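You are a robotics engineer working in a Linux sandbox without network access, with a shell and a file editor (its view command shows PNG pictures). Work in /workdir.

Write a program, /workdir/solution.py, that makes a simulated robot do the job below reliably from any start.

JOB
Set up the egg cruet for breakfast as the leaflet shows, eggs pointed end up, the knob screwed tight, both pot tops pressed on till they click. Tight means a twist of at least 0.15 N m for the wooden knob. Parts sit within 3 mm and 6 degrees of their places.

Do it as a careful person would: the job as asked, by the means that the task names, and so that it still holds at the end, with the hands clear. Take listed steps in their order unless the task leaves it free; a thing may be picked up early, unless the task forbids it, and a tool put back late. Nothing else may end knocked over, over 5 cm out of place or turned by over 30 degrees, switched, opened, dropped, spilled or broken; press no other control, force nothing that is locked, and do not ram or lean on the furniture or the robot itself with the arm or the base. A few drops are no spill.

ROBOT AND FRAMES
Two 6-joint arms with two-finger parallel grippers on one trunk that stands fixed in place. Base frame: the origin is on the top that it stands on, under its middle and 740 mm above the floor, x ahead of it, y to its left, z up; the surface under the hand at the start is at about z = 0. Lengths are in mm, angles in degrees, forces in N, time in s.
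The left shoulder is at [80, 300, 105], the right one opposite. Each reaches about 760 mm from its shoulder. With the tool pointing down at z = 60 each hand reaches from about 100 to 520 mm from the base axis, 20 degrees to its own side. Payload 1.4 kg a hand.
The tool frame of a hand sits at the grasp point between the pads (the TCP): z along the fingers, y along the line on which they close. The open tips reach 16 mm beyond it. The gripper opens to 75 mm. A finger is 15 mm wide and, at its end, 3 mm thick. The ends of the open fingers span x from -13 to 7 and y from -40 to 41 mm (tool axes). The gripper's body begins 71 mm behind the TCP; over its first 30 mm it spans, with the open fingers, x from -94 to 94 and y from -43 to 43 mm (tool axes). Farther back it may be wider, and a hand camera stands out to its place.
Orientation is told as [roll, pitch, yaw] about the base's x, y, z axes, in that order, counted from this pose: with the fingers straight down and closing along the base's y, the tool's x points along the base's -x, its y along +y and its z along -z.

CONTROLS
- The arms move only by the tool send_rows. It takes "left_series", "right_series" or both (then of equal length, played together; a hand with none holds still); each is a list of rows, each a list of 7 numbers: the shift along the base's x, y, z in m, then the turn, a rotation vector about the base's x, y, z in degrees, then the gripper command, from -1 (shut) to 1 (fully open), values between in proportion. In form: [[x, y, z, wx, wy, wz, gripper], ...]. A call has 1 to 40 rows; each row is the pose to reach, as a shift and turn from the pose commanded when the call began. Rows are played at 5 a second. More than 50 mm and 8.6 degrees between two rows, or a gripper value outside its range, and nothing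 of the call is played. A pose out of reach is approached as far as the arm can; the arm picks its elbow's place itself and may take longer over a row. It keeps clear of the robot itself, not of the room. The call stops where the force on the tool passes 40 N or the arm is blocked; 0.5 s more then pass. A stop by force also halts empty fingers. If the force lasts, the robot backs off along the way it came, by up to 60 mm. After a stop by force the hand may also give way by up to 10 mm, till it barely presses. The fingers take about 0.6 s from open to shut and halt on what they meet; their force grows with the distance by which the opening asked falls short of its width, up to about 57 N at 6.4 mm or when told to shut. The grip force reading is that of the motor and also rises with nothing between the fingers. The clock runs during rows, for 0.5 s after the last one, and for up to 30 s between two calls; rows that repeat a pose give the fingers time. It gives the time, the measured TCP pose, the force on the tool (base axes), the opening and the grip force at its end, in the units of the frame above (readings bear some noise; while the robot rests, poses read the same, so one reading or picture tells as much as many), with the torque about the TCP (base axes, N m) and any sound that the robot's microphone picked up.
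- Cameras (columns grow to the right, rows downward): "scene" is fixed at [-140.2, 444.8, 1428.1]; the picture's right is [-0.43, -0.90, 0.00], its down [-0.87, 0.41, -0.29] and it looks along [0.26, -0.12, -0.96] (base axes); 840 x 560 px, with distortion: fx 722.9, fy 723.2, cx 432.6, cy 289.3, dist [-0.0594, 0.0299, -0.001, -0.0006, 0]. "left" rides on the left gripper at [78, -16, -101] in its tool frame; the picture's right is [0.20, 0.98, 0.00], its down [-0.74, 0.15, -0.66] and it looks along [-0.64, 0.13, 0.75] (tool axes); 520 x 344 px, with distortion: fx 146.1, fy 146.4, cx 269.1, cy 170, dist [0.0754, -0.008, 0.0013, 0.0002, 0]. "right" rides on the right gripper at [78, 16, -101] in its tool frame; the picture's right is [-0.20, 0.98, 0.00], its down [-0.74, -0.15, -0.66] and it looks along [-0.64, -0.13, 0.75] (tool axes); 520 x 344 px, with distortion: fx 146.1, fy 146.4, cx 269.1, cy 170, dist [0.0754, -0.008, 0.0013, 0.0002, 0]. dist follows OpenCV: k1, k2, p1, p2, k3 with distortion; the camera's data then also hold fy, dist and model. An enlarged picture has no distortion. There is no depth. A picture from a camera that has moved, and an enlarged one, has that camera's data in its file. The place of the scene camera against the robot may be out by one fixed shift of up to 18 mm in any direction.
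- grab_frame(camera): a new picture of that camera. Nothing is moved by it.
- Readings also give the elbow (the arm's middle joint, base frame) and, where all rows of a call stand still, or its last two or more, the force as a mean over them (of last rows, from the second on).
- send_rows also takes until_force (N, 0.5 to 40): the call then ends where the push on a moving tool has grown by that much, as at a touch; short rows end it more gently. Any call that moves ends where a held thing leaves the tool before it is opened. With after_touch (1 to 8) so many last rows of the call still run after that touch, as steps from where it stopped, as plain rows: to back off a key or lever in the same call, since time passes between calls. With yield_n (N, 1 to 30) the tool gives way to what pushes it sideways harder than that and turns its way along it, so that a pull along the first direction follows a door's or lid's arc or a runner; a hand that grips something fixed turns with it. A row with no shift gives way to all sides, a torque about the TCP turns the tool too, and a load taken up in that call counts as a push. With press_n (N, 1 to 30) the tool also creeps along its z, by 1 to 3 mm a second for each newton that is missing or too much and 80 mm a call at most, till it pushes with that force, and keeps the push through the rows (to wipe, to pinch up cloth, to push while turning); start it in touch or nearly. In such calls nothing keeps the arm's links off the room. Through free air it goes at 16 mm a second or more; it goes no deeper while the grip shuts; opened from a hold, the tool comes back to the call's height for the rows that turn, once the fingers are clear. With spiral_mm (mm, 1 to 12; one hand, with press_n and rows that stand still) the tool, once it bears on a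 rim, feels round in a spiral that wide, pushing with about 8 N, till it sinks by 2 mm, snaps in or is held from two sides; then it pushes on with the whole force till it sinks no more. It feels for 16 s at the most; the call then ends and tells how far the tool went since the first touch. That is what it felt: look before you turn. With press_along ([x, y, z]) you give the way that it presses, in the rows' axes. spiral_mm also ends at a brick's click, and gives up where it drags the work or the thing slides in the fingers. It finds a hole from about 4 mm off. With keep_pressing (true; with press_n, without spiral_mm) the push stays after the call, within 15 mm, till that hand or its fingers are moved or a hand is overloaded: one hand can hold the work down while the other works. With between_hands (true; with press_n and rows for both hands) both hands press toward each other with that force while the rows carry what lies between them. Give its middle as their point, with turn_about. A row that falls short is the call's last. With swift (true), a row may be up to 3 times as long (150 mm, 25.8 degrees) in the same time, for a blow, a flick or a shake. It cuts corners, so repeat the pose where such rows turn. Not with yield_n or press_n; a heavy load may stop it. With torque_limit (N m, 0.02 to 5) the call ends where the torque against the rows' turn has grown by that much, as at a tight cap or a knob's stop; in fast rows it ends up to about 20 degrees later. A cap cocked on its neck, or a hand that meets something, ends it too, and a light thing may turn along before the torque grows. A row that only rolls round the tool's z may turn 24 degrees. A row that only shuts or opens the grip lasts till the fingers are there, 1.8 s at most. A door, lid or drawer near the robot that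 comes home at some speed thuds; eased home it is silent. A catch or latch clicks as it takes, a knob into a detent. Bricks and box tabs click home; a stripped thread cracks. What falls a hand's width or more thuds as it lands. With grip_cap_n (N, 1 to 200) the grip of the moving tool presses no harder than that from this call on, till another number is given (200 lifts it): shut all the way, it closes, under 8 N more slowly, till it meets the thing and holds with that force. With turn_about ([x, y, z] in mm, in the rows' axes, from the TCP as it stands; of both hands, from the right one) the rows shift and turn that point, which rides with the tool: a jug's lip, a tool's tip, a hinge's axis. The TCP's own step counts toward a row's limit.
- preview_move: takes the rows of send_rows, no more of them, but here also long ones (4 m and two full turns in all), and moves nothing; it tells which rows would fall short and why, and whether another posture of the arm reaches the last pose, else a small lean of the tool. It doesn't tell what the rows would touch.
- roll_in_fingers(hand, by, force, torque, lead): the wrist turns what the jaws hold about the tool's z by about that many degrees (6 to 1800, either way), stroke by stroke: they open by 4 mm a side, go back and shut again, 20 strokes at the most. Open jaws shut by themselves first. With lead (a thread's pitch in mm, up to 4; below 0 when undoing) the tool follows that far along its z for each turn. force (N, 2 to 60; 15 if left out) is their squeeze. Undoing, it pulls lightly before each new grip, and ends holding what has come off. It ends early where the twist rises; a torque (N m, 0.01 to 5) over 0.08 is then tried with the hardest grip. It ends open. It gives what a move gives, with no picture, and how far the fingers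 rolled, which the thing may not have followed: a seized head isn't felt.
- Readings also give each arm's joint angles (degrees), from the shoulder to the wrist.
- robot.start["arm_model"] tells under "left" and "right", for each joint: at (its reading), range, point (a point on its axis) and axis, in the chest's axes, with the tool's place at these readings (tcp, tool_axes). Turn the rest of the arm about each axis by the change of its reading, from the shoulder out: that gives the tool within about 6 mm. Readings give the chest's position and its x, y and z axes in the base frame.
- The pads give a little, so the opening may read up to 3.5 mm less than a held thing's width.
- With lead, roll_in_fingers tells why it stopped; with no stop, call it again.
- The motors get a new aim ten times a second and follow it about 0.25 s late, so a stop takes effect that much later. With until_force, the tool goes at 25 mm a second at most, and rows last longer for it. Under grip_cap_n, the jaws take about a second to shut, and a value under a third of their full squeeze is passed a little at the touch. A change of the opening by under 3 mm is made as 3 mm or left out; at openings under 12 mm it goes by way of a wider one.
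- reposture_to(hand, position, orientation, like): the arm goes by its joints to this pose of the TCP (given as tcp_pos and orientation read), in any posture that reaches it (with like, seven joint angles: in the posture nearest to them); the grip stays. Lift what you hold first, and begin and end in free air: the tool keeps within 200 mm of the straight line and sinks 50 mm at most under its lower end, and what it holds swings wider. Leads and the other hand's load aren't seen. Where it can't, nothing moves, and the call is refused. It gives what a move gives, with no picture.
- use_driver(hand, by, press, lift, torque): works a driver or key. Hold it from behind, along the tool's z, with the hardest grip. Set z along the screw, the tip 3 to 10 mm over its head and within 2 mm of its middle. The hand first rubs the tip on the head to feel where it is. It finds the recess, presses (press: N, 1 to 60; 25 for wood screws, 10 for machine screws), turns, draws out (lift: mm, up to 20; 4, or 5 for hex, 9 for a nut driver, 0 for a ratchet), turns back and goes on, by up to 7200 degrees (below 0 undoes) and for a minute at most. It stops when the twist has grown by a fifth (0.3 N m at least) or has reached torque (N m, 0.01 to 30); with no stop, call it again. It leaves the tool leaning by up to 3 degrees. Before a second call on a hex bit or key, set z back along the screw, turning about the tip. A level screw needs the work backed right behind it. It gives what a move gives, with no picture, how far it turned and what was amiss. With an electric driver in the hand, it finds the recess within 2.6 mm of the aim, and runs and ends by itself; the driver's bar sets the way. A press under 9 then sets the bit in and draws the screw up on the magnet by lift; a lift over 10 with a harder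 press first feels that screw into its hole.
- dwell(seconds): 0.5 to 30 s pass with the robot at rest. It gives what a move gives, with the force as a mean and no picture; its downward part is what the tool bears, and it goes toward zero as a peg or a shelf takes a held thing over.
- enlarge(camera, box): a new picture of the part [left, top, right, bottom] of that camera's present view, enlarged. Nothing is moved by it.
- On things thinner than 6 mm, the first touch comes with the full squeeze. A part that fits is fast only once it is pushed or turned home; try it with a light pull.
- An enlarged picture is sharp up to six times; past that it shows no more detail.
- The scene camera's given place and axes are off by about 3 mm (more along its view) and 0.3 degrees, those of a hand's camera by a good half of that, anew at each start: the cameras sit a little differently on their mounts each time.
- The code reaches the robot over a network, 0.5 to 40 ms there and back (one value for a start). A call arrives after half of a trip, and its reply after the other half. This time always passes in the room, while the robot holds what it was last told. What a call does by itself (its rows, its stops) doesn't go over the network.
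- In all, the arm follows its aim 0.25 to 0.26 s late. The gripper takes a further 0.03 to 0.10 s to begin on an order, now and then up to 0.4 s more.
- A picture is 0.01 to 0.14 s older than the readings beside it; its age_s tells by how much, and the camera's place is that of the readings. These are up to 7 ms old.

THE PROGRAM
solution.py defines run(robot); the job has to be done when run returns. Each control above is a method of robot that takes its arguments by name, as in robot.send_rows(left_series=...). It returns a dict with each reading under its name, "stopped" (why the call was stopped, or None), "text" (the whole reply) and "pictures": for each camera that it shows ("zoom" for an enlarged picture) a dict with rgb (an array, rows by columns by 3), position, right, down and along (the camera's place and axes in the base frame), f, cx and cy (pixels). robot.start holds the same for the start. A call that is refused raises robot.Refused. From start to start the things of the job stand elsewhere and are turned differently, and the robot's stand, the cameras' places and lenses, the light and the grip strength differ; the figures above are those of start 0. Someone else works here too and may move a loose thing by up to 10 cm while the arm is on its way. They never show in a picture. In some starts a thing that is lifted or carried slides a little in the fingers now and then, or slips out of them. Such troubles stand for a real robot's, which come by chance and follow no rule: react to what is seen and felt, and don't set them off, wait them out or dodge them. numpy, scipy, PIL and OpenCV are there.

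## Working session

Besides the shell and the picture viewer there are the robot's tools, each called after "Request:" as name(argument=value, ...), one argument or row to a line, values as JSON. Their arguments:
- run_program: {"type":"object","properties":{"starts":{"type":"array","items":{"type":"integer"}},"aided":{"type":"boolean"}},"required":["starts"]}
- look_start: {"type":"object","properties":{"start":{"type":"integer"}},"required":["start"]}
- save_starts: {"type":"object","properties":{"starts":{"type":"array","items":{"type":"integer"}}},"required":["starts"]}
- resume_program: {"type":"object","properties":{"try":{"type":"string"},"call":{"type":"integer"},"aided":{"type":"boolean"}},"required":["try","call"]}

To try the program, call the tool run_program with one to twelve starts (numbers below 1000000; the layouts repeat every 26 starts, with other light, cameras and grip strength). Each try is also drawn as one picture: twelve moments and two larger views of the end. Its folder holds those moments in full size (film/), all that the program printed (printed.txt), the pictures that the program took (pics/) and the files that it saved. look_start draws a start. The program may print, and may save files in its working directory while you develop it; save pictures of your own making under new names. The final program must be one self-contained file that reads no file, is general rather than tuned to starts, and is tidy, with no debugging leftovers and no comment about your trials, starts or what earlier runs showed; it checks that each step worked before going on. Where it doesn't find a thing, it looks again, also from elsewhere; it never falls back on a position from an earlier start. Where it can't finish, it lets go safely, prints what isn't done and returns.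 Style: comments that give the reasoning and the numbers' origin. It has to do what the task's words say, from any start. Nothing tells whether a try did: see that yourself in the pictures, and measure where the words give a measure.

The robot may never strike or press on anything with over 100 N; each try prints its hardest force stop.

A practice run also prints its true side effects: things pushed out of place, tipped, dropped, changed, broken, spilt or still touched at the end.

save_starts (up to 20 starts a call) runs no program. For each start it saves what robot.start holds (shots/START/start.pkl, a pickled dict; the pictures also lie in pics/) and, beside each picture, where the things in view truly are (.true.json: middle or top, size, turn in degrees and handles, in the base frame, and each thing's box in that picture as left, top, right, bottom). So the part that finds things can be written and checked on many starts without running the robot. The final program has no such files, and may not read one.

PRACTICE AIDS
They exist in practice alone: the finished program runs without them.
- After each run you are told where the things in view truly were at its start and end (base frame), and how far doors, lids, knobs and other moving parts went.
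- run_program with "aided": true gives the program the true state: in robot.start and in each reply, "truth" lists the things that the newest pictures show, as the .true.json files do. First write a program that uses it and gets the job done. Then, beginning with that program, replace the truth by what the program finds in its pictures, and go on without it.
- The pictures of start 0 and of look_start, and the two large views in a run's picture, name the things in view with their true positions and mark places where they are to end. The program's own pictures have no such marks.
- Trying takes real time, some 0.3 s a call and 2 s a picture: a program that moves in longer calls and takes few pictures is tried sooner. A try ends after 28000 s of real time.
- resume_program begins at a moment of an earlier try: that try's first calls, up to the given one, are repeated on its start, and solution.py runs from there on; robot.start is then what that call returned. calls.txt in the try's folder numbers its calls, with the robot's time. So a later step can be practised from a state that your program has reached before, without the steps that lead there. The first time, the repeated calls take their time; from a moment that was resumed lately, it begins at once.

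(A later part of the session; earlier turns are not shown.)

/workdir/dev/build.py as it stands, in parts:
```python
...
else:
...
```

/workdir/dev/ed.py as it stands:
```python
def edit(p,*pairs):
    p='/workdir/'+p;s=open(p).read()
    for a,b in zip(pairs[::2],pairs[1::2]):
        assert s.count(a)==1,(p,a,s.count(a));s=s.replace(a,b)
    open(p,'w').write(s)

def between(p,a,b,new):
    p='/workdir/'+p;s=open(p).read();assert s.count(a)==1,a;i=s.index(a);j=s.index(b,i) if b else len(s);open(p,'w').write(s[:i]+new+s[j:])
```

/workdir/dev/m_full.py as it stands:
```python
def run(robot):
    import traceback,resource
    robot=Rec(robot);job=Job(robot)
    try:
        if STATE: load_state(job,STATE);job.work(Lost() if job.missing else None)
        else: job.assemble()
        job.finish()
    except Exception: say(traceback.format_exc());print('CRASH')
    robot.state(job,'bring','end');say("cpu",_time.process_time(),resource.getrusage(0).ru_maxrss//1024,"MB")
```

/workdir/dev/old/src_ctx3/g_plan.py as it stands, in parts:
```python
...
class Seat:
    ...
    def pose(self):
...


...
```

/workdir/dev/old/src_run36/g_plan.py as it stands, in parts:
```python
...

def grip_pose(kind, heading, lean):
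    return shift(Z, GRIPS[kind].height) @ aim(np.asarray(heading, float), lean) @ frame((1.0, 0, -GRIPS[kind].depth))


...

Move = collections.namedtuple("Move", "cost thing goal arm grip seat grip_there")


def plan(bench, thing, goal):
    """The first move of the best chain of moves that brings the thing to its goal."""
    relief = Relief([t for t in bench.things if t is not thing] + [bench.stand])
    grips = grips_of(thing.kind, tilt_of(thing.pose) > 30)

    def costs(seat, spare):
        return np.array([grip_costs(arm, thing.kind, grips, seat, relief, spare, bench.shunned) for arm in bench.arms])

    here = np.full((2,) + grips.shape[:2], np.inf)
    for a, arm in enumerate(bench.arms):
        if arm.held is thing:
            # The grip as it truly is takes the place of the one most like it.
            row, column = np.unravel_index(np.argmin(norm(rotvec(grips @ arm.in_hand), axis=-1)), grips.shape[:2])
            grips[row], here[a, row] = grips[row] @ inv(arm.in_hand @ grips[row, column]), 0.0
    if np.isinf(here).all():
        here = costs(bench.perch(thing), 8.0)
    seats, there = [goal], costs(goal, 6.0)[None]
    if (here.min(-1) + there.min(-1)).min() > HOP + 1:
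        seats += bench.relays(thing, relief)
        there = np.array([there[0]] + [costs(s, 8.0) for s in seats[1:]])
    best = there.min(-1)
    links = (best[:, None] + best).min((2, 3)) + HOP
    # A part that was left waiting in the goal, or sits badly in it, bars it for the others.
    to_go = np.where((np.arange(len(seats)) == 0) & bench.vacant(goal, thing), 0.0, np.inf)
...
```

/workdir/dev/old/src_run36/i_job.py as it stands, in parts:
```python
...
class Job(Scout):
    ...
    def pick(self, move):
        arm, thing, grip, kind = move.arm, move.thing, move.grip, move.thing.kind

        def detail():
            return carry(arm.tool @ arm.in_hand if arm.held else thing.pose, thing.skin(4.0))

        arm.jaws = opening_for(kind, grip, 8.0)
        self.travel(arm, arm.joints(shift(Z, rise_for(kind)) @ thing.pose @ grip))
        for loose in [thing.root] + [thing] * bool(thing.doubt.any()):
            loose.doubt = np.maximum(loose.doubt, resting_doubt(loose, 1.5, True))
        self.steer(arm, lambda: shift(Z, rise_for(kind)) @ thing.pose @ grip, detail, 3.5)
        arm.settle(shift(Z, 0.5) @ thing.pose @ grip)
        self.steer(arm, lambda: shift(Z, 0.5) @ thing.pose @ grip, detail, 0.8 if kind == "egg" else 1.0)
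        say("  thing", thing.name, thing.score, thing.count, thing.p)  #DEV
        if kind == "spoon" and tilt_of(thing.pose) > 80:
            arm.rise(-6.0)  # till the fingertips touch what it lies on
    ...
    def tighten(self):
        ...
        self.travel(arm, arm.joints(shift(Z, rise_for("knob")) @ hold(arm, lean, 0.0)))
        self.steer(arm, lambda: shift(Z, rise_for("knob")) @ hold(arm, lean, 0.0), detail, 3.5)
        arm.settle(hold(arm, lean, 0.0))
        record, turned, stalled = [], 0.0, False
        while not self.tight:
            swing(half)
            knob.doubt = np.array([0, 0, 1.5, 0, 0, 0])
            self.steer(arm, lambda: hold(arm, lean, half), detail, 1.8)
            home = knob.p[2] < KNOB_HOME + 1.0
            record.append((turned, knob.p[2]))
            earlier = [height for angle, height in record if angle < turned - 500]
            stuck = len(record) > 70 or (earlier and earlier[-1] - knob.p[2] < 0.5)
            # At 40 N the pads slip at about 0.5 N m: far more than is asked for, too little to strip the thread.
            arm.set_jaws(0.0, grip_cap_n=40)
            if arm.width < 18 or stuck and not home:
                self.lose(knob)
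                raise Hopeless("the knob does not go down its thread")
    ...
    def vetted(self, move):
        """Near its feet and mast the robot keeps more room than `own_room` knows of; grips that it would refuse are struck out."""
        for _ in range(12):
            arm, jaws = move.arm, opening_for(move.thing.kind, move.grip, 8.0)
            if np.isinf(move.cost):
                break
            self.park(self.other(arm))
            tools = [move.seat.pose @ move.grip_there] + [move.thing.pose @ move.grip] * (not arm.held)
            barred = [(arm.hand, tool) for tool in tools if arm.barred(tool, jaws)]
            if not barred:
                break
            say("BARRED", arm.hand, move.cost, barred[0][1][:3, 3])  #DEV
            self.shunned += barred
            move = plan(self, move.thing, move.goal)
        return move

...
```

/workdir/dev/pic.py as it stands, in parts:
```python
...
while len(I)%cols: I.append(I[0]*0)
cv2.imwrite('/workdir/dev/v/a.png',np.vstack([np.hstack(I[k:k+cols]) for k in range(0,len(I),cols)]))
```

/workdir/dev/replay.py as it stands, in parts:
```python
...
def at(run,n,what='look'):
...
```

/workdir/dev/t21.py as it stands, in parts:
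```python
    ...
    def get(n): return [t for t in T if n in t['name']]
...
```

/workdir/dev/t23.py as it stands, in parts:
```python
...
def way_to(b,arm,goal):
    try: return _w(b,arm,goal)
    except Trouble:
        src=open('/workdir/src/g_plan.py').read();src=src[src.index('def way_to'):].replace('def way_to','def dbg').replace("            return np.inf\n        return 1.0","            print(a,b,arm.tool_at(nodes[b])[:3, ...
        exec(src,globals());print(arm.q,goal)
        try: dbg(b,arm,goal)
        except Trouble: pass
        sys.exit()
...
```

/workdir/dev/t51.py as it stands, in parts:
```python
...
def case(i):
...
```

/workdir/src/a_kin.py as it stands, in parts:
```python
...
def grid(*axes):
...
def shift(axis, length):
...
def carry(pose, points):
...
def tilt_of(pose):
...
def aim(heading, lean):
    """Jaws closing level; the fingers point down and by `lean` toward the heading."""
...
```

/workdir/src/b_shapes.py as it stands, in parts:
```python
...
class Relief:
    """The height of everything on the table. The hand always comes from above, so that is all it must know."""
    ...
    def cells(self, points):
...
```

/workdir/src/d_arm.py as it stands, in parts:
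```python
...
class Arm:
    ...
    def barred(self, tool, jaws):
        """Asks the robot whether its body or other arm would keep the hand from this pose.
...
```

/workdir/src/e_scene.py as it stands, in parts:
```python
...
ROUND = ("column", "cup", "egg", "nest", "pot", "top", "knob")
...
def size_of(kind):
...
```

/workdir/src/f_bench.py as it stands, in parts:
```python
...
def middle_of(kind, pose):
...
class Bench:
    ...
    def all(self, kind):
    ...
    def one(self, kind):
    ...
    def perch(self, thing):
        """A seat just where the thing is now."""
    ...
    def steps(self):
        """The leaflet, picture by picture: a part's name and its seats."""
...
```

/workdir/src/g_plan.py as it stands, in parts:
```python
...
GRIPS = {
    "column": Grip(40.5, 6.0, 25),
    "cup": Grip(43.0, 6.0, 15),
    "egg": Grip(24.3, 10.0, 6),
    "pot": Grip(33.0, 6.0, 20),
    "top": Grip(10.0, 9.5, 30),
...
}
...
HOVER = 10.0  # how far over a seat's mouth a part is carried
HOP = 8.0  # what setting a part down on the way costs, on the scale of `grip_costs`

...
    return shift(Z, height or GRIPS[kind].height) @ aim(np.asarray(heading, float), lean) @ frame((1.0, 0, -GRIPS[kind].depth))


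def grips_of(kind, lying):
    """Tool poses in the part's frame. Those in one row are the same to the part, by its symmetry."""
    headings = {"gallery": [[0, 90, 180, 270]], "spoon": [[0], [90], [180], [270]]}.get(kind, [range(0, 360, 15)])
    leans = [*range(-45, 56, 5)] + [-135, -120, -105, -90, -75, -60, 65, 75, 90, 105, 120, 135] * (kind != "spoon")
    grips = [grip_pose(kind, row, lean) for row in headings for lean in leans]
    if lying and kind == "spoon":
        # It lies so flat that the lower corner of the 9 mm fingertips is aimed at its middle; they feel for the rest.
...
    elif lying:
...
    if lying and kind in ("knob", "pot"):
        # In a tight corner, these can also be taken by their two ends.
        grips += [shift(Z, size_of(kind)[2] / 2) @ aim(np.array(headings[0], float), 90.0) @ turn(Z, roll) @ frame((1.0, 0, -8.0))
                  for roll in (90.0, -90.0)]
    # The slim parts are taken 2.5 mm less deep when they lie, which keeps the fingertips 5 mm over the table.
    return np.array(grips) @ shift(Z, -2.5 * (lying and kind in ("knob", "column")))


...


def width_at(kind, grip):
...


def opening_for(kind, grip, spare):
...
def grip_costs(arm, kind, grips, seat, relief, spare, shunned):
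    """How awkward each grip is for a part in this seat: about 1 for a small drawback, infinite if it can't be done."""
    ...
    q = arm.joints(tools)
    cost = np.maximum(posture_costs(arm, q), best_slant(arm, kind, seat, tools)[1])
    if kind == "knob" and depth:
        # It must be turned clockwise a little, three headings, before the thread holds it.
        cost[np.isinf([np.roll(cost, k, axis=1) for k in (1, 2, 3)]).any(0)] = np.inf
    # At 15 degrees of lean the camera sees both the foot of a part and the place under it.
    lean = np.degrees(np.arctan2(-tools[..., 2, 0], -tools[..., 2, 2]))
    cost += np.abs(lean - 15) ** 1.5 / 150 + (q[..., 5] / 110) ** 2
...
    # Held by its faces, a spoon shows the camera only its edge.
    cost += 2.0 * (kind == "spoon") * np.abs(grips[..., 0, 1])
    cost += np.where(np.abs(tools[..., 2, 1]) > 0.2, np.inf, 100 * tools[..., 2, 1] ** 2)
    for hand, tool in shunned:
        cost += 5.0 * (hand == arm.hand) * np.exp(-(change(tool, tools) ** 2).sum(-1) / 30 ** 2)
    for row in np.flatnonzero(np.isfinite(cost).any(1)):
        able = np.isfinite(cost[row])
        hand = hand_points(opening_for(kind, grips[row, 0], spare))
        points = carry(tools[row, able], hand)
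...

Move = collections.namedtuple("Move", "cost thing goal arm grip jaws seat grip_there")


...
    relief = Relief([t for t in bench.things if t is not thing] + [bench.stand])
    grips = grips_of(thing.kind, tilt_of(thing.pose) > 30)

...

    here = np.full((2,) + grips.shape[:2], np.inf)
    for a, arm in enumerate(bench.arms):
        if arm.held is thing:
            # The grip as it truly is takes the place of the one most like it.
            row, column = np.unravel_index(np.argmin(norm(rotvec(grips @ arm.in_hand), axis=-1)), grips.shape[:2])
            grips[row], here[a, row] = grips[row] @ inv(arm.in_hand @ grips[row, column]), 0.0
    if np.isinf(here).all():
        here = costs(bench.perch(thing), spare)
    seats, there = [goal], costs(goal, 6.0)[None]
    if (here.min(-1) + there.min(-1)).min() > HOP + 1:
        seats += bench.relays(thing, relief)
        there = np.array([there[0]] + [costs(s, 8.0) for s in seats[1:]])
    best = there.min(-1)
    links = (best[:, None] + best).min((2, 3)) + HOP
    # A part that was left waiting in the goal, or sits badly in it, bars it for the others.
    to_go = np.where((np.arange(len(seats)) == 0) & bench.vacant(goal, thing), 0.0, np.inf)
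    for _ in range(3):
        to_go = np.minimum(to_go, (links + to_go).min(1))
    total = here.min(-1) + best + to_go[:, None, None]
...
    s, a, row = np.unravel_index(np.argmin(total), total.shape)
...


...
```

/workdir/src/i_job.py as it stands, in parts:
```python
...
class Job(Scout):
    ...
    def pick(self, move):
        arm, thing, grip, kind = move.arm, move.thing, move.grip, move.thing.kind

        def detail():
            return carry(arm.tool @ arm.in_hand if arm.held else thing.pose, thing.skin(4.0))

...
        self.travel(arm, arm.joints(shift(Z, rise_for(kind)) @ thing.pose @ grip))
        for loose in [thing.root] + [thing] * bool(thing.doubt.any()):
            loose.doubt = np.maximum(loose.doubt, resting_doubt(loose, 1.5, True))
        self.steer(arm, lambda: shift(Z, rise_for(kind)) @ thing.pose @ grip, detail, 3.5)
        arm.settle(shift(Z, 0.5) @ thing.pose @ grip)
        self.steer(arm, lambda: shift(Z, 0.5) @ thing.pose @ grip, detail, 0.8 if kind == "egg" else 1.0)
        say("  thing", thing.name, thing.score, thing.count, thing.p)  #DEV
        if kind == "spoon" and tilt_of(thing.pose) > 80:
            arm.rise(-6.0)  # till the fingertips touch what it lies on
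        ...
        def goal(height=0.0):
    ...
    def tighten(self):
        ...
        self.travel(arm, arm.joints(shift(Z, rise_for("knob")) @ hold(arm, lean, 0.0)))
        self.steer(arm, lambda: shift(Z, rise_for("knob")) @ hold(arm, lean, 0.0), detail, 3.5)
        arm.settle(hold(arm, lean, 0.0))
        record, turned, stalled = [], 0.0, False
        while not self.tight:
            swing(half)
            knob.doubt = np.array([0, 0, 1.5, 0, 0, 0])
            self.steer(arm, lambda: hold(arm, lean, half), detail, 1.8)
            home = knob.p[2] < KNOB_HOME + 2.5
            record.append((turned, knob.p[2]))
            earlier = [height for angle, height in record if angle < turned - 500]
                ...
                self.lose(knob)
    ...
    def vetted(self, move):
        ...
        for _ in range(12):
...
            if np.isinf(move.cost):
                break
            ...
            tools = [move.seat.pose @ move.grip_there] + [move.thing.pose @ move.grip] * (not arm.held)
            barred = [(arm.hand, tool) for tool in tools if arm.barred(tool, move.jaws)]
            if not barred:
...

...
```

```bash
cd /workdir && export OMP_NUM_THREADS=1 && cat > /tmp/e3.py <<'EOF'
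exec(open('dev/ed.py').read())
edit('src/g_plan.py',
'''HOVER = 10.0''',
'''# Where else along a fallen part the pads may meet it, if something is in the way there, and the part's width at those places.
SPARE_GRIPS = {"column": {20: 17.6, 57: 17.6, 68: 17.6}, "cup": {2: 33.6}, "pot": {10: 32.0, 21: 32.0}, "knob": {6: 17.8},
               "spoon": {20: 6.4, 42: 6.4, 62: 6.4}}
HOVER = 10.0''',
'''def grip_pose(kind, heading, lean):
    return shift(Z, GRIPS[kind].height) @ aim(''',
'''def grip_pose(kind, heading, lean, height=None):
    return shift(Z, height or GRIPS[kind].height) @ aim(''',
'''    if lying and kind == "spoon":
        # It lies so flat that the lower corner of the 9 mm fingertips is aimed at its middle; they feel for the rest.
        grips += [grip_pose(kind, [heading], lean) @ shift(Z, -4.5 * abs(np.cos(np.radians(lean))) - 10.5)
                  for heading in (0, 180) for lean in (-105, -90, -75, -60, 60, 75, 90, 105)]
    if lying and kind in ("knob", "pot"):
''',
'''    if lying and kind == "spoon":
        # It lies so flat that the lower corner of the 9 mm fingertips is aimed at its middle; they feel for the rest.
        grips += [grip_pose(kind, [heading], side * lean, height) @ shift(Z, -4.5 * abs(np.cos(np.radians(lean))) - 10.5)
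                  for heading, side, lean in grid((0, 180), (1, -1), range(45, 136, 15)) for height in (None, *SPARE_GRIPS[kind])]
    elif lying:
        grips += [grip_pose(kind, headings[0], side * lean, height)
                  for side, lean in grid((1, -1), range(45, 136, 15)) for height in SPARE_GRIPS.get(kind, ())]
    if lying and kind in ("knob", "pot"):
''',
'''def width_at(kind, grip):
    return {"column": 23.0, "gallery": 21.1}.get(kind) or size_of(kind)[np.abs(grip[:3, 1]).argmax()]
''',
'''def height_at(kind, grips):
    """How far along a part the pads meet it."""
    return carry(grips, [(-1.0, 0, GRIPS[kind].depth)])[..., 0, 2]


def width_at(kind, grip):
    across = np.abs(grip[:3, 1]).argmax()
    widths = {GRIPS[kind].height: {"column": 23.0, "gallery": 21.1}.get(kind, size_of(kind)[across]), **SPARE_GRIPS.get(kind, {})}
    return widths[min(widths, key=lambda height: abs(height - height_at(kind, grip)) * (across != 2))]
''',
'''    # Held by its faces, a spoon''','''    cost += 2.0 * (np.abs(height_at(kind, grips) - GRIPS[kind].height) > 11)
    # Held by its faces, a spoon''',
'''"cost thing goal arm grip seat grip_there")


def plan(bench, thing, goal):
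    """The first move of the best chain of moves that brings the thing to its goal."""
''',
'''"cost thing goal arm grip jaws seat grip_there")


def plan(bench, thing, goal, spare=8.0):
    """The first move of the best chain of moves that brings the thing to its goal; the open jaws leave `spare` mm a side."""
''',
'''    def costs(seat, spare):
        return np.array([grip_costs(arm, thing.kind, grips, seat, relief, spare, bench.shunned) for arm in bench.arms])
''',
'''    def costs(seat, room):
        return np.array([grip_costs(arm, thing.kind, grips, seat, relief, room, bench.shunned) for arm in bench.arms])
''',
'''costs(bench.perch(thing), 8.0)''','''costs(bench.perch(thing), spare)''',
'''    s, a, row = np.unravel_index(np.argmin(total), total.shape)
    return Move(total.min(), thing, goal, bench.arms[a], grips[row, here[a, row].argmin()], seats[s], grips[row, there[s, a, row].argmin()])
''',
'''    if np.isinf(total).all() and spare > 3.5:
        return plan(bench, thing, goal, 3.5)
    s, a, row = np.unravel_index(np.argmin(total), total.shape)
    grip, grip_there = grips[row, here[a, row].argmin()], grips[row, there[s, a, row].argmin()]
    return Move(total.min(), thing, goal, bench.arms[a], grip, opening_for(thing.kind, grip, spare), seats[s], grip_there)
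''')
edit('src/i_job.py',
'''        arm.jaws = opening_for(kind, grip, 8.0)
''','''        arm.jaws = move.jaws
''',
'''            arm, jaws = move.arm, opening_for(move.thing.kind, move.grip, 8.0)
''','''            arm = move.arm
''',
'''arm.barred(tool, jaws)]''','''arm.barred(tool, move.jaws)]''',
'''KNOB_HOME + 1.0''','''KNOB_HOME + 2.5''')
EOF
python /tmp/e3.py; cat > dev/mc.sh <<'EOF'
# mc.sh IN OUT : re-plans the cases that were infinite in IN
A=$(grep "cost inf" $1 | awk 'NR%2{printf $1","}'); B=$(grep "cost inf" $1 | awk 'NR%2==0{printf $1","}')
(timeout 560 python dev/t51.py "[$A]" > /tmp/d0.txt 2>&1 & timeout 560 python dev/t51.py "[$B]" > /tmp/d1.txt 2>&1; wait); cat /tmp/d0.txt /tmp/d1.txt | sort -n > $2
awk '{k=$3" "$4" fl"$6; n[k]++; if ($0~/cost inf/) f[k]++} END {for (k in n) print k, f[k]+0"/"n[k]}' $2 | sort | tr '\n' ';'; echo; grep -c "cost inf" $2; wc -l $2; tail -n 3 $2
EOF
bash dev/mc.sh dev/drops0.txt dev/drops1.txt
```

```text
column 93 fl0 0/1;column 93 fl14 1/3;cup 180 fl0 3/8;cup 180 fl14 0/17;cup 180 fl4 2/12;cup 80 fl0 0/1;cup 80 fl14 3/4;cup 80 fl4 0/2;egg 92 fl0 2/3;egg 92 fl14 13/14;egg 92 fl4 5/5;gallery 0 fl14 4/4;gallery 161 fl0 1/1;gallery 161 fl14 1/1;gallery 161 fl4 8/8;knob 0 fl14 1/1;knob 90 fl0 3/5;knob 90 fl14 5/7;pot 90 fl14 2/3;pot 90 fl4 0/2;spoon 90 fl0 7/27;spoon 90 fl14 28/39;spoon 90 fl4 5/13;top 0 fl14 2/2;top 180 fl14 1/2;top 90 fl0 0/1;top 90 fl14 6/6;top 90 fl4 1/1;
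104
193 dev/drops1.txt
491 25 spoon 90 floor 14 [345.  64.  17.] cost 37.6 1.5s
492 25 spoon 90 floor 14 [381. 141.  17.] cost inf 2.9s
493 25 spoon 90 floor 0 [458.  48.   3.] cost 25.7 1.4s
```

```bash
cd /workdir && export OMP_NUM_THREADS=1 && grep "cost inf" dev/drops1.txt | grep -v "floor 14" | grep -v gallery; cat > dev/t52.py <<'EOF'
# top views of drop cases
__name__='x';exec(open('/workdir/dev/t51.py').read())
ims=[]
for i in eval(sys.argv[1]):
    job,t,goal=case(i);r=Relief([o for o in job.things if o is not t]+[job.stand]);me=Relief([t]);mid=middle_of(t.kind,t.pose);cx,cy=r.cells(mid)
    im=cv2.applyColorMap((np.sqrt(np.clip(r.maps[0]/150,0,1))*255).astype(np.uint8),cv2.COLORMAP_VIRIDIS);im[me.maps[0]>0]=(0,0,255)
    g=grips_of(t.kind,tilt_of(t.pose)>30);h=min(grip_costs(a,t.kind,g,job.perch(t),r,3.5,[]).min() for a in job.arms)
    im=cv2.resize(im[cx-50:cx+50,cy-50:cy+50][::-1,::-1],(200,200),interpolation=0);cv2.putText(im,f'{i} {t.kind} here {h:.0f}',(3,14),0,.45,(255,255,255));ims.append(im)
while len(ims)%6: ims.append(ims[0]*0)
cv2.imwrite('/workdir/dev/v/a.png',np.vstack([np.hstack(ims[k:k+6]) for k in range(0,len(ims),6)]))
EOF
python dev/t52.py "[$(grep 'cost inf' dev/drops1.txt | grep -v 'gallery\|spoon\|knob' | awk '{printf $1","}')][:30]"
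```

```text
10 0 egg 92 floor 4 [401. 474.  25.] cost inf 1.9s
16 0 spoon 90 floor 4 [404. -79.   7.] cost inf 3.5s
18 0 spoon 90 floor 4 [396.  10.   7.] cost inf 3.3s
68 3 egg 92 floor 0 [363.  55.  21.] cost inf 2.1s
94 4 spoon 90 floor 0 [ 375. -278.    2.] cost inf 2.6s
128 6 knob 90 floor 0 [220.  -8.  13.] cost inf 4.4s
129 6 spoon 90 floor 0 [264.   1.   3.] cost inf 3.1s
143 7 egg 92 floor 4 [388. 413.  25.] cost inf 2.0s
180 9 egg 92 floor 0 [317. 349.  21.] cost inf 1.8s
207 10 spoon 90 floor 4 [ 402. -104.    6.] cost inf 3.4s
211 11 cup 180 floor 4 [352. 282.  26.] cost inf 4.5s
227 11 spoon 90 floor 0 [447. -23.   2.] cost inf 3.3s
231 12 cup 180 floor 0 [205. 340.  22.] cost inf 4.2s
237 12 egg 92 floor 4 [332. 464.  25.] cost inf 1.8s
242 12 knob 90 floor 0 [271. 138.  13.] cost inf 3.8s
249 13 cup 180 floor 0 [161. 360.  22.] cost inf 3.7s
296 15 egg 92 floor 4 [413. 142.  25.] cost inf 1.7s
302 15 spoon 90 floor 0 [ 307. -239.    3.] cost inf 2.1s
319 16 spoon 90 floor 4 [ 411. -308.    6.] cost inf 2.9s
358 18 spoon 90 floor 0 [370.  67.   3.] cost inf 2.8s
362 19 cup 180 floor 0 [172. 403.  22.] cost inf 3.7s
394 20 knob 90 floor 0 [ 177. -267.   13.] cost inf 3.2s
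408 21 egg 92 floor 4 [342. 449.  25.] cost inf 1.6s
433 22 spoon 90 floor 0 [ 334. -103.    2.] cost inf 2.8s
440 23 cup 180 floor 4 [173. 356.  26.] cost inf 3.3s
464 24 top 90 floor 4 [309. -85.  20.] cost inf 2.4s
473 24 spoon 90 floor 0 [425.  88.   3.] cost inf 2.7s
490 25 spoon 90 floor 4 [369. -57.   7.] cost inf 2.9s
```

View /workdir/dev/v/a.png

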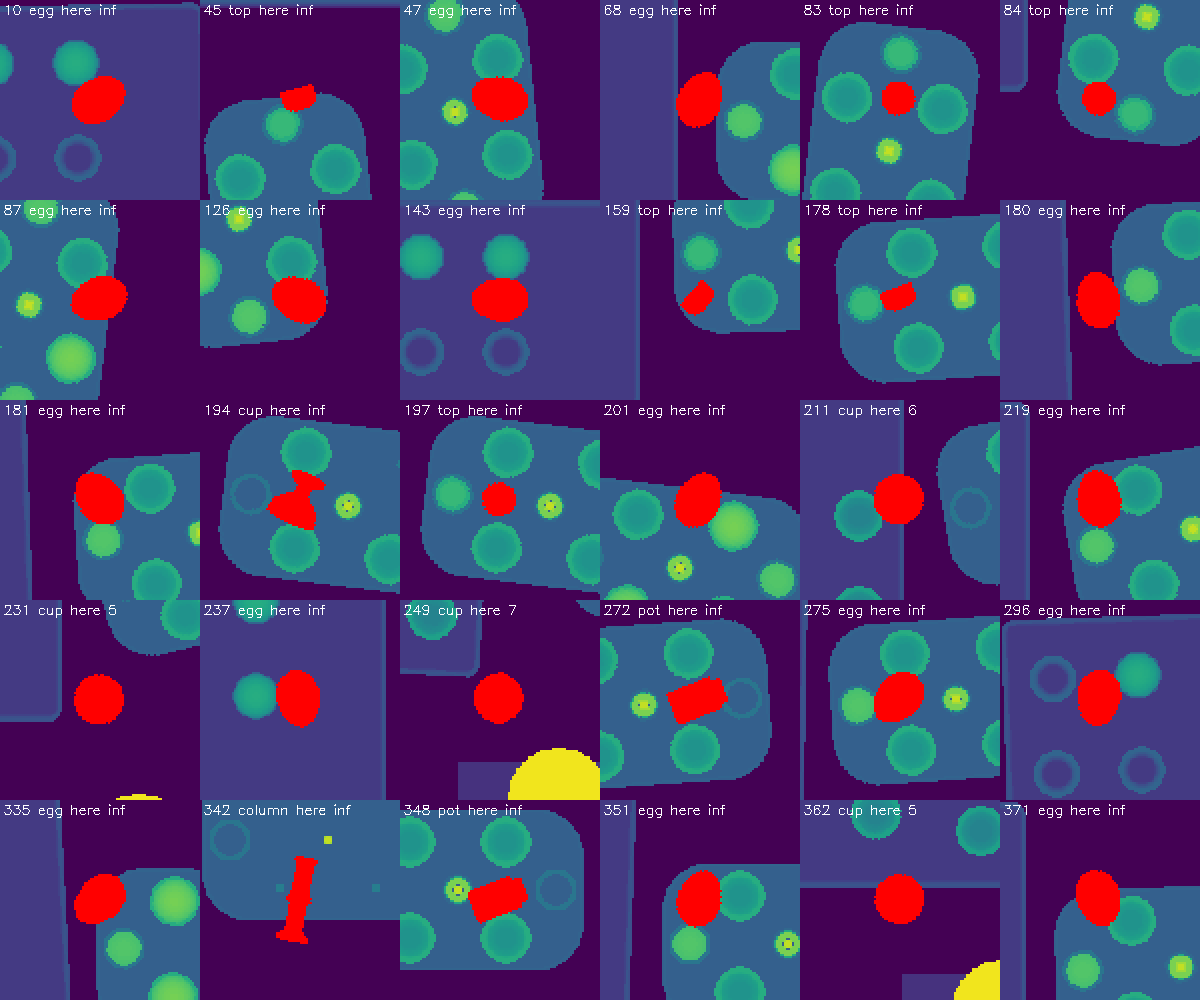

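```bash
cd /workdir && export OMP_NUM_THREADS=1 && cat > /tmp/e4.py <<'EOF'
exec(open('dev/ed.py').read())
edit('src/g_plan.py',
'''    if lying and kind in ("knob", "pot"):
        # In a tight corner, these can also be taken by their two ends.
''','''    if lying and kind in ROUND and kind != "column":
        # When it has rolled against something, a short part can also be taken by its two ends.
''')
EOF
python /tmp/e4.py; bash dev/mc.sh dev/drops1.txt dev/drops2.txt; grep "^342 " dev/drops2.txt; cat > /tmp/t.py <<'EOF'
exec(open('/workdir/dev/replay.py').read())
for n in (95,153,346):
    job,_=at('37_233',n,'bring');t=job.one('column');m=plan(job,t,dict(job.steps())['column'][0])
    print(m.cost,m.arm.hand,m.jaws,height_at('column',m.grip),(t.pose@m.grip)[:3,2],m.seat.pose[:3,3],tilt_of(m.seat.pose))
EOF
python /tmp/t.py
```

```text
column 93 fl14 1/1;cup 180 fl0 3/3;cup 180 fl4 2/2;cup 80 fl14 1/3;egg 92 fl0 0/2;egg 92 fl14 10/13;egg 92 fl4 0/5;gallery 0 fl14 4/4;gallery 161 fl0 1/1;gallery 161 fl14 1/1;gallery 161 fl4 8/8;knob 0 fl14 1/1;knob 90 fl0 3/3;knob 90 fl14 5/5;pot 90 fl14 2/2;spoon 90 fl0 7/7;spoon 90 fl14 28/28;spoon 90 fl4 5/5;top 0 fl14 2/2;top 180 fl14 1/1;top 90 fl14 5/6;top 90 fl4 0/1;
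90
104 dev/drops2.txt
488 25 gallery 161 floor 4 [267. -47.  15.] cost inf 1.6s
490 25 spoon 90 floor 4 [369. -57.   7.] cost inf 3.7s
492 25 spoon 90 floor 14 [381. 141.  17.] cost inf 3.5s
342 18 column 93 floor 14 [256. 246.  27.] cost inf 5.7s
11.303078488092073 left 34 68.6470476127563 [ 0.17  0.28 -0.95] [336.21 168.12  14.  ] 8.537736462515939e-07
11.282934689182635 left 34 68.6470476127563 [ 0.17  0.27 -0.95] [336.21 168.12  14.  ] 0.0
11.296719547023585 left 34 68.6470476127563 [ 0.17  0.27 -0.95] [336.21 168.12  14.  ] 8.537736462515939e-07
```

```bash
cd /workdir && export OMP_NUM_THREADS=1 && sed -n '86,98p' runs/037_start233/calls.txt | cut -c1-120; python dev/build.py m_full.py 37_233 94
```

```text
86 117.9 s grab_frame
87 118.0 s enlarge
88 122.4 s send_rows
89 123.5 s send_rows
90 123.5 s grab_frame
91 123.8 s enlarge
92 123.8 s enlarge
93 123.9 s enlarge
94 127.2 s enlarge
95 133.7 s send_rows
96 136.4 s send_rows
97 138.2 s send_rows
98 138.3 s grab_frame
state at 94 bring
2181 lines
```

Request:
resume_program(
  try="037_start233",
  call=94,
)

```text
start 233: the program ran to its end; ended at 1726 s after 1222 calls; force stops 0; side effects: none; picture: runs/038_start233/film.png
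truly, at the start (base frame, mm): cruet base middle [352.0, 158.0, 63.0], turned 97.0 degrees; column middle [379.0, 359.0, 45.0], turned -92.0 degrees; teal egg cup middle [169.0, 527.0, 27.0], turned 29.0 degrees; boiled egg middle [290.0, 533.0, 32.0], turned -92.0 degrees; teal egg cup middle [192.0, 451.0, 27.0], turned -92.0 degrees; boiled egg middle [287.0, 448.0, 32.0], turned -92.0 degrees; boiled egg middle [385.0, 529.0, 32.0], turned -92.0 degrees; teal egg cup middle [284.0, 363.0, 27.0], turned -92.0 degrees; boiled egg middle [382.0, 444.0, 32.0], turned -92.0 degrees; salt pot middle [300.0, -148.0, 31.0], turned -90.0 degrees; pepper pot middle [300.0, -214.0, 31.0], turned -90.0 degrees; spoon gallery middle [285.0, -55.0, 13.0], turned -78.0 degrees; egg spoon middle [390.0, -48.0, 61.0], turned -90.0 degrees; egg spoon middle [390.0, -98.0, 61.0], turned -90.0 degrees; egg spoon middle [390.0, -148.0, 61.0], turned -90.0 degrees; egg spoon middle [390.0, -198.0, 61.0], turned -90.0 degrees
truly, at the end (base frame, mm): cruet base middle [352.0, 158.0, 63.0], turned 97.0 degrees; column middle [353.0, 158.0, 55.0], turned -60.0 degrees; teal egg cup middle [311.0, 104.0, 37.0], turned -128.0 degrees; boiled egg middle [406.0, 115.0, 67.0], turned -174.0 degrees; teal egg cup middle [406.0, 116.0, 37.0], turned -130.0 degrees; boiled egg middle [394.0, 211.0, 67.0], turned -145.0 degrees; teal egg cup middle [298.0, 200.0, 37.0], turned 76.0 degrees; boiled egg middle [299.0, 199.0, 67.0], turned -149.0 degrees; teal egg cup middle [394.0, 211.0, 37.0], turned -99.0 degrees; boiled egg middle [312.0, 103.0, 67.0], turned -129.0 degrees; salt pot middle [364.0, 61.0, 41.0], turned -68.0 degrees; pepper pot middle [339.0, 255.0, 41.0], turned -67.0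 degrees; spoon gallery middle [352.0, 158.0, 104.0], turned 7.0 degrees; egg spoon middle [349.0, 193.0, 83.0], turned -172.0 degrees; egg spoon middle [317.0, 153.0, 83.0], turned -83.0 degrees; egg spoon middle [357.0, 122.0, 83.0], turned 7.0 degrees
Setback: the cup has slipped out
The cruet is set up.
```

```bash
cd /workdir && head -60 runs/038_start233/say.txt | cut -c1-170; grep -E "MOVE|TROUBLE|LOST|MISSED|BARRED|cand|stroke.*True" runs/038_start233/say.txt | cut -c1-150; echo; for s in 232 238; do grep -B14 -A6 "TROUBLE the right\|TROUBLE the gold has turned" runs/037_start$s/say.txt | cut -c1-170; echo =====; done
```

```text
4 travel left 2 [115. -14.  96.  73.  -0.   0.]
6 travel right 2 [-75. -14.  96.  73.   0.   0.]
15 recheck base0.79 tray0.89 tray0.84 leaflet0.83 block0.81 cup0.80 cup0.00 cup0.00 cup0.00 gallery0.75 salt0.82 pepper0.77 gold0.73 silver0.73 knob0.48 nest0.81 nest0.82
16 cand column 0.76>0.54@336,125/94
16 travel right 2 [-75. -14.  96.  73.   0.   0.]
17 travel left 2 [ 15. -14.  96.  73.  -0.  -0.]
20 recheck base0.76 tray0.91 tray0.80 leaflet0.80 block0.75 cup0.81 cup0.80 cup0.00 cup0.00 gallery0.75 salt0.87 pepper0.69 gold0.67 silver0.72 knob0.59 nest0.00 nest0.00
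20 missing ['column']
20 travel right 2 [-55. -14.  96.  73.  -0.   0.]
21 travel left 2 [-45. -12. 103.  83.  14.  64.]
23 look left 0.66  cam [ 0.7   0.27  0.1   0.   -0.18  0.14] nest0.28/15 nest0.31/15 nest0.25/14
30 cand column 0.76>0.72@338,125/94
30 travel left 2 [-25. -12. 103.  83. -14. -64.]
32 look left 0.60  cam [ 0.39 -0.49  0.3   0.05 -0.08 -0.21]
40 cand column 0.78>0.72@337,125/94
40 travel left 2 [ 15. -12. 103.  83.  14.  64.]
43 look left 0.68  cam [ 0.07 -1.43  1.31 -0.08 -0.26 -0.53] nest0.34/19
50 travel left 2 [ 55. -14.  96.  73.   0.  -0.]
51 travel right 2 [25. 12. 78. 83. 14. 64.]
54 look right 0.61  cam [ 1.35 -1.35 -1.01  0.07  0.16 -0.51]
60 cand column 0.83>0.86@340,122/94
60 travel right 2 [-55. -14.  96.  73.  -0.   0.]
64 MOVE column left 11.29 [340. 122.  30.] to [336. 168.  14.] lean 75 yaw 0 
64 travel left 3 [-59.  27.  83.  76.  15. -61.]
68 look left 0.57  cam [-0.39 -0.17 -1.25 -0.31  0.02  0.29] column0.27/360
69   second look column 0.39 355.0 [-2.76  1.91  0.    0.   -0.    2.43]
69   steer [ 0.61 -3.38 -0.69 -0.22 -0.27  0.06]
72 look left 0.60  cam [-0.68 -0.52 -0.1   0.03 -0.26 -0.15]
72   steer [ 0.11 -0.44  5.51 -1.41  0.79 -0.09]
75 look left 0.62  cam [ 0.2   0.23 -0.05 -0.06 -0.11  0.15] spoon0.29/14
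75   steer [-0.03  0.72 -0.69  0.44 -0.37  0.15]
75   thing column 0.51 397.0 [336.84 125.34  28.75]
76   shut 16.7 22.7 [-0.02  1.02 -1.57  0.53 -0.42  0.15] [0.2 1.6 0.3]
79 look left 0.64  cam [-0.3  -0.97 -0.2   0.02  0.17 -0.16]
79   held 0.17 0.51  [-0.   -0.8   0.91  0.65 -1.01  0.01] 16.7
79   lifted 16.7 tilt 92.85 [-1.3  1.3 -2.6]
79 travel left 3 [-35. -28. 121.  16.  39.  15.]
83 look left 0.92  cam [ 0.72 -2.85 -1.47  0.    0.08 -0.53]
83   held 0.53 0.55  [ 0.15 -0.03 -0.53  0.19  0.62 -0.  ] 16.7
83 travel left 2 [-51. -31. 134.  13.  55.  26.]
86 look left 0.75  cam [ 1.81  1.24 -0.91  0.21 -0.11 -0.48]
86   held 0.52 0.51  [ 0.22 -0.   -0.7   0.19  0.66 -0.  ] 16.7
86   steer [ 1.98  6.29  1.65  0.21 -0.47  0.38]
89 look left 0.78  cam [ 0.3   1.56  0.57 -0.07  0.03  0.05]
89   held 0.50 0.52  [-0.07  0.09  0.39 -0.04 -0.28  0.  ] 16.7
89   steer [ 0.4  -0.26  3.61 -0.22 -0.11  0.03]
92 look left 0.76  cam [ 0.27  0.04  0.14  0.01  0.03 -0.02]
92   held 0.53 0.53  [-0.04  0.07  0.09 -0.2  -0.07  0.  ] 16.7
92   steer [-0.33 -0.06 -0.21 -0.22 -0.1   0.09]
93   sink 107.79 108.28 [0. 0. 1.] [ 0.82 -0.41 -0.   -0.14 -0.17  0.08]
94   sink 100.79 101.12 [0.  0.9 0.3] [ 0.84  0.23  0.    0.07 -0.2   0.15]
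95   sink 82.79 93.5 [-1.7  0.3  3.4] [ 4.32  0.42  0.   -0.68 -1.63  0.87]
96   sink 78.79 86.62 [ 1.  1. -1.] [ 2.66  0.66  0.   -0.16 -0.54  0.78]
97   sink 74.79 82.53 [ 0.8 -1.6  1.2] [ 2.51  0.91  0.    0.1  -0.43  0.64]
98   sink 70.79 79.28 [1.1 0.  0.5] [ 2.42  0.91 -0.    0.02 -0.44  0.46]
99   sink 66.79 75.2 [ 0.4 -0.3  2.9] [ 2.41  0.67  0.    0.02 -0.44  0.46]
100   sink 62.79 71.81 [ 1.7 -0.4  0.6] [ 2.35  0.93  0.    0.11 -0.41  0.44]
101   sink 58.79 68.02 [ 1.3 -1.5  1.1] [ 2.27  0.89  0.    0.04 -0.43  0.45]
102   sink 54.79 64.7 [0.7 0.3 0.9] [ 2.05  0.71 -0.   -0.13 -0.49  0.38]
103   sink 50.79 60.99 [0.1 0.2 0.7] [ 2.53  0.77 -0.   -0.18 -0.51  0.39]
16 cand column 0.76>0.54@336,125/94
30 cand column 0.76>0.72@338,125/94
40 cand column 0.78>0.72@337,125/94
60 cand column 0.83>0.86@340,122/94
64 MOVE column left 11.29 [340. 122.  30.] to [336. 168.  14.] lean 75 yaw 0 
125 MOVE cup left 0.15 [152. 537.   4.] to [294. 115.  14.] lean 15 yaw 75 
165 MOVE cup left 0.04 [267. 372.   4.] to [378. 222.  14.] lean 15 yaw 15 
203 MOVE cup left 0.11 [176. 460.   4.] to [390. 126.  14.] lean 15 yaw 15 
238 MOVE cup left 0.82 [173. 376.   4.] to [283. 210.  14.] lean 5 yaw 90 
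256 TROUBLE the cup has slipped out 
256 LOST cup [189.89 374.52 118.74] 0.74 419.0
263 cand cup 1.29>1.23@180,409/79
265 MOVE cup left 12.08 [180. 409.  20.] to [200. 400.  21.] lean 90 yaw 0 RELAY
295 MOVE cup left 3.51 [201. 399.  21.] to [283. 210.  14.] lean 55 yaw 0 
336 MOVE salt right 0.15 [ 285. -139.    4.] to [348.  71.  14.] lean 20 yaw 30 
379 MOVE pepper left 1.28 [ 285. -204.    4.] to [324. 265.  14.] lean 35 yaw -60 
424 MOVE silver right 1.49 [ 180. -204.    4.] to [348.  71.  60.] lean 20 yaw 90 
472 MOVE gold left 1.0 [ 189. -150.    4.] to [324. 265.  60.] lean 15 yaw -75 
518 MOVE egg left 3.51 [274. 543.   4.] to [390. 127.  40.] lean 15 yaw 45 
560 MOVE egg left 3.58 [365. 456.   4.] to [295. 115.  40.] lean 15 yaw 30 
599 MOVE egg left 3.51 [270. 459.   4.] to [378. 222.  40.] lean 15 yaw 30 
636 MOVE egg left 3.5 [369. 540.   4.] to [283. 210.  40.] lean 15 yaw 30 
679 MOVE gallery left 1.12 [270. -44.   4.] to [336. 168.  96.] lean 15 yaw -90 
718 MOVE knob right 17.62 [  40. -129.   13.] to [252. -60.  17.] lean 66 yaw -39 RELAY
749 MOVE knob right 4.6 [243. -70.  17.] to [336. 168. 113.] lean 75 yaw 0 
975   stroke 113.72 0.68 2071.12 45.94 True [-0.06  0.04 -0.19] -82.36
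988   stroke 113.51 0.66 2117.06 18.43 True [ 0.05  0.03 -0.12] -82.41
994 MOVE spoon right 19.3 [ 374. -188.    8.] to [341. 132.  30.] lean 50 yaw 0 RELAY
1041 MOVE spoon left 7.96 [341. 133.  30.] to [372. 173.  30.] lean 10 yaw 180 
1085 MOVE spoon right 3.27 [ 377. -137.    8.] to [342. 133.  30.] lean 50 yaw 0 
1133 MOVE spoon left 2.5 [377. -35.   8.] to [333. 205.  30.] lean 40 yaw 0 
1180 MOVE spoon left 3.59 [375. -87.   8.] to [302. 164.  30.] lean 50 yaw 0 

376 look right 0.83 BARE cam [-0.05  0.14  0.12  0.19  0.01  0.02]
376   steer [-1.98  0.21 14.17  0.05 -0.19 -0.05]
379 look right 0.86 BARE cam [ 0.    0.05 -0.04  0.09  0.    0.01]
379   steer [-1.95  0.15 14.13  0.14 -0.18 -0.05]
382 look right 0.86 BARE cam [-0.06  0.03 -0.04  0.07  0.02  0.01]
382   steer [-1.93  0.09 14.09  0.21 -0.16 -0.04]
385 look right 0.85 BARE cam [0.   0.05 0.03 0.11 0.01 0.01]
385   steer [-1.87 -0.   14.12  0.32 -0.14 -0.03]
388 look right 0.85 BARE cam [-0.01  0.1  -0.    0.09  0.01  0.01]
388   steer [-1.84 -0.07 14.12  0.41 -0.14 -0.02]
391 look right 0.84 BARE cam [-0.02  0.08  0.06  0.12  0.01  0.01]
391   steer [-1.83 -0.15 14.07  0.53 -0.13 -0.01]
394 look right 0.85 BARE cam [-0.    0.04 -0.04  0.09  0.    0.  ]
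394   steer [-1.81 -0.21 14.04  0.62 -0.13 -0.  ]
395 TROUBLE the right hand does not come to its mark 
398 BARRED right 6.04 [  40.99 -159.47   18.92]
400 BARRED right 6.71 [  48.85 -163.9    17.21]
402 MOVE gold right 6.98 [  44. -159.    0.] to [338.   4.  60.] lean -25 yaw 180 
402 travel right 3 [130.  -6. 137.  65. -18.  47.]
405 look right 0.81 BARE cam [-1.29  0.45  1.07 -0.25  0.11 -0.2 ]
405   steer [-1.13  1.64  4.3  -0.93  0.43 -0.64]
408 look right 0.69 BARE cam [ 0.04 -0.27 -0.72 -0.29 -0.35  0.01]
408   steer [-0.56 -0.1   0.35 -0.77 -0.82  0.19]
408   thing gold 0.69 150.0 [  45.66 -161.57    0.  ]
409   shut 30.6 26.4 [ 0.54 -1.21  0.71 -0.95 -1.12  0.11] [-0.8  0.5  2.4]
412 look right 0.00 BARE cam [-0. -0.  0.  0.  0. -0.]
412   held 0.21 0.87  [ 1.56  1.65 -1.15 -3.05 -2.25  0.08] 30.6
412   lifted 30.6 tilt 7.58 [-1.  -1.7 -3.5]
412 TROUBLE the gold has turned in the fingers 
414 BARRED right 4.15 [340.05  -0.65  78.29]
415 BARRED right 7.62 [333.46   4.19  78.29]
416 BARRED right 9.15 [340.05  -0.65  78.29]
417 BARRED right 10.56 [334.34   6.47  78.29]
418 BARRED right 11.5 [ 268.34 -169.85   22.29]
419 BARRED right 11.94 [212.28   2.91  18.29]
=====
1068 look right 0.73  cam [-0.5   2.56 -1.35 -0.29  0.46  0.36]
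1068   steer [-3.34  1.83  0.51 -0.52  0.73 -0.48]
1071 look right 0.73  cam [ 0.13 -0.03 -0.   -0.15  0.01 -0.12]
1071   steer [ 1.32 -1.08  1.72 -0.31 -0.15  0.24]
1074 look right 0.73  cam [-0.15  0.07 -0.37 -0.02  0.09 -0.1 ]
1074   steer [ 0.06 -0.07 -2.32  0.03  0.27 -0.21]
1077 look right 0.75  cam [-0.04 -0.05  0.12 -0.08 -0.08 -0.04]
1077   steer [ 0.83  0.23  1.28 -0.03 -0.21 -0.07]
1077   thing spoon 0.68 200.0 [ 436.11 -454.35    8.  ]
1078   shut 21.3 16.5 [ 0.73  0.63  1.16  0.06 -0.11 -0.23] [-0.3 -0.5  0.3]
1082 look right 0.75  cam [-0.79 -0.94  0.68  0.23 -0.16  0.31]
1082   held 0.45 0.73  [ 0.67 -0.13  0.14  0.5   0.73 -0.23] 21.0
1082   lifted 21.0 tilt 0.65 [-2.3  2.4 -1.7]
1082 travel right 3 [ 31. -57. 108.  82. -19. -35.]
1084 TROUBLE the right hand did not get where it was sent 
1085 MOVE spoon right 5.51 [ 435. -456.   92.] to [ 222. -243.   30.] lean 26 yaw 0 
1085 travel right 2 [ 28. -31. 109.  80. -17. -33.]
1088 look right 0.63  cam [-0.07 -0.99  0.84  0.14 -0.18  0.02] egg0.24/48
1088   held 0.58 0.55  [ 0.61  0.01 -0.34 -0.05  0.63  0.03] 21.0
1088   steer [-2.25 -1.18  1.33  0.47 -0.14  0.58]
1091 look right 0.63  cam [-0.19  0.65 -0.01  0.04  0.03  0.12] egg0.25/51 salt0.33/15
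=====
```

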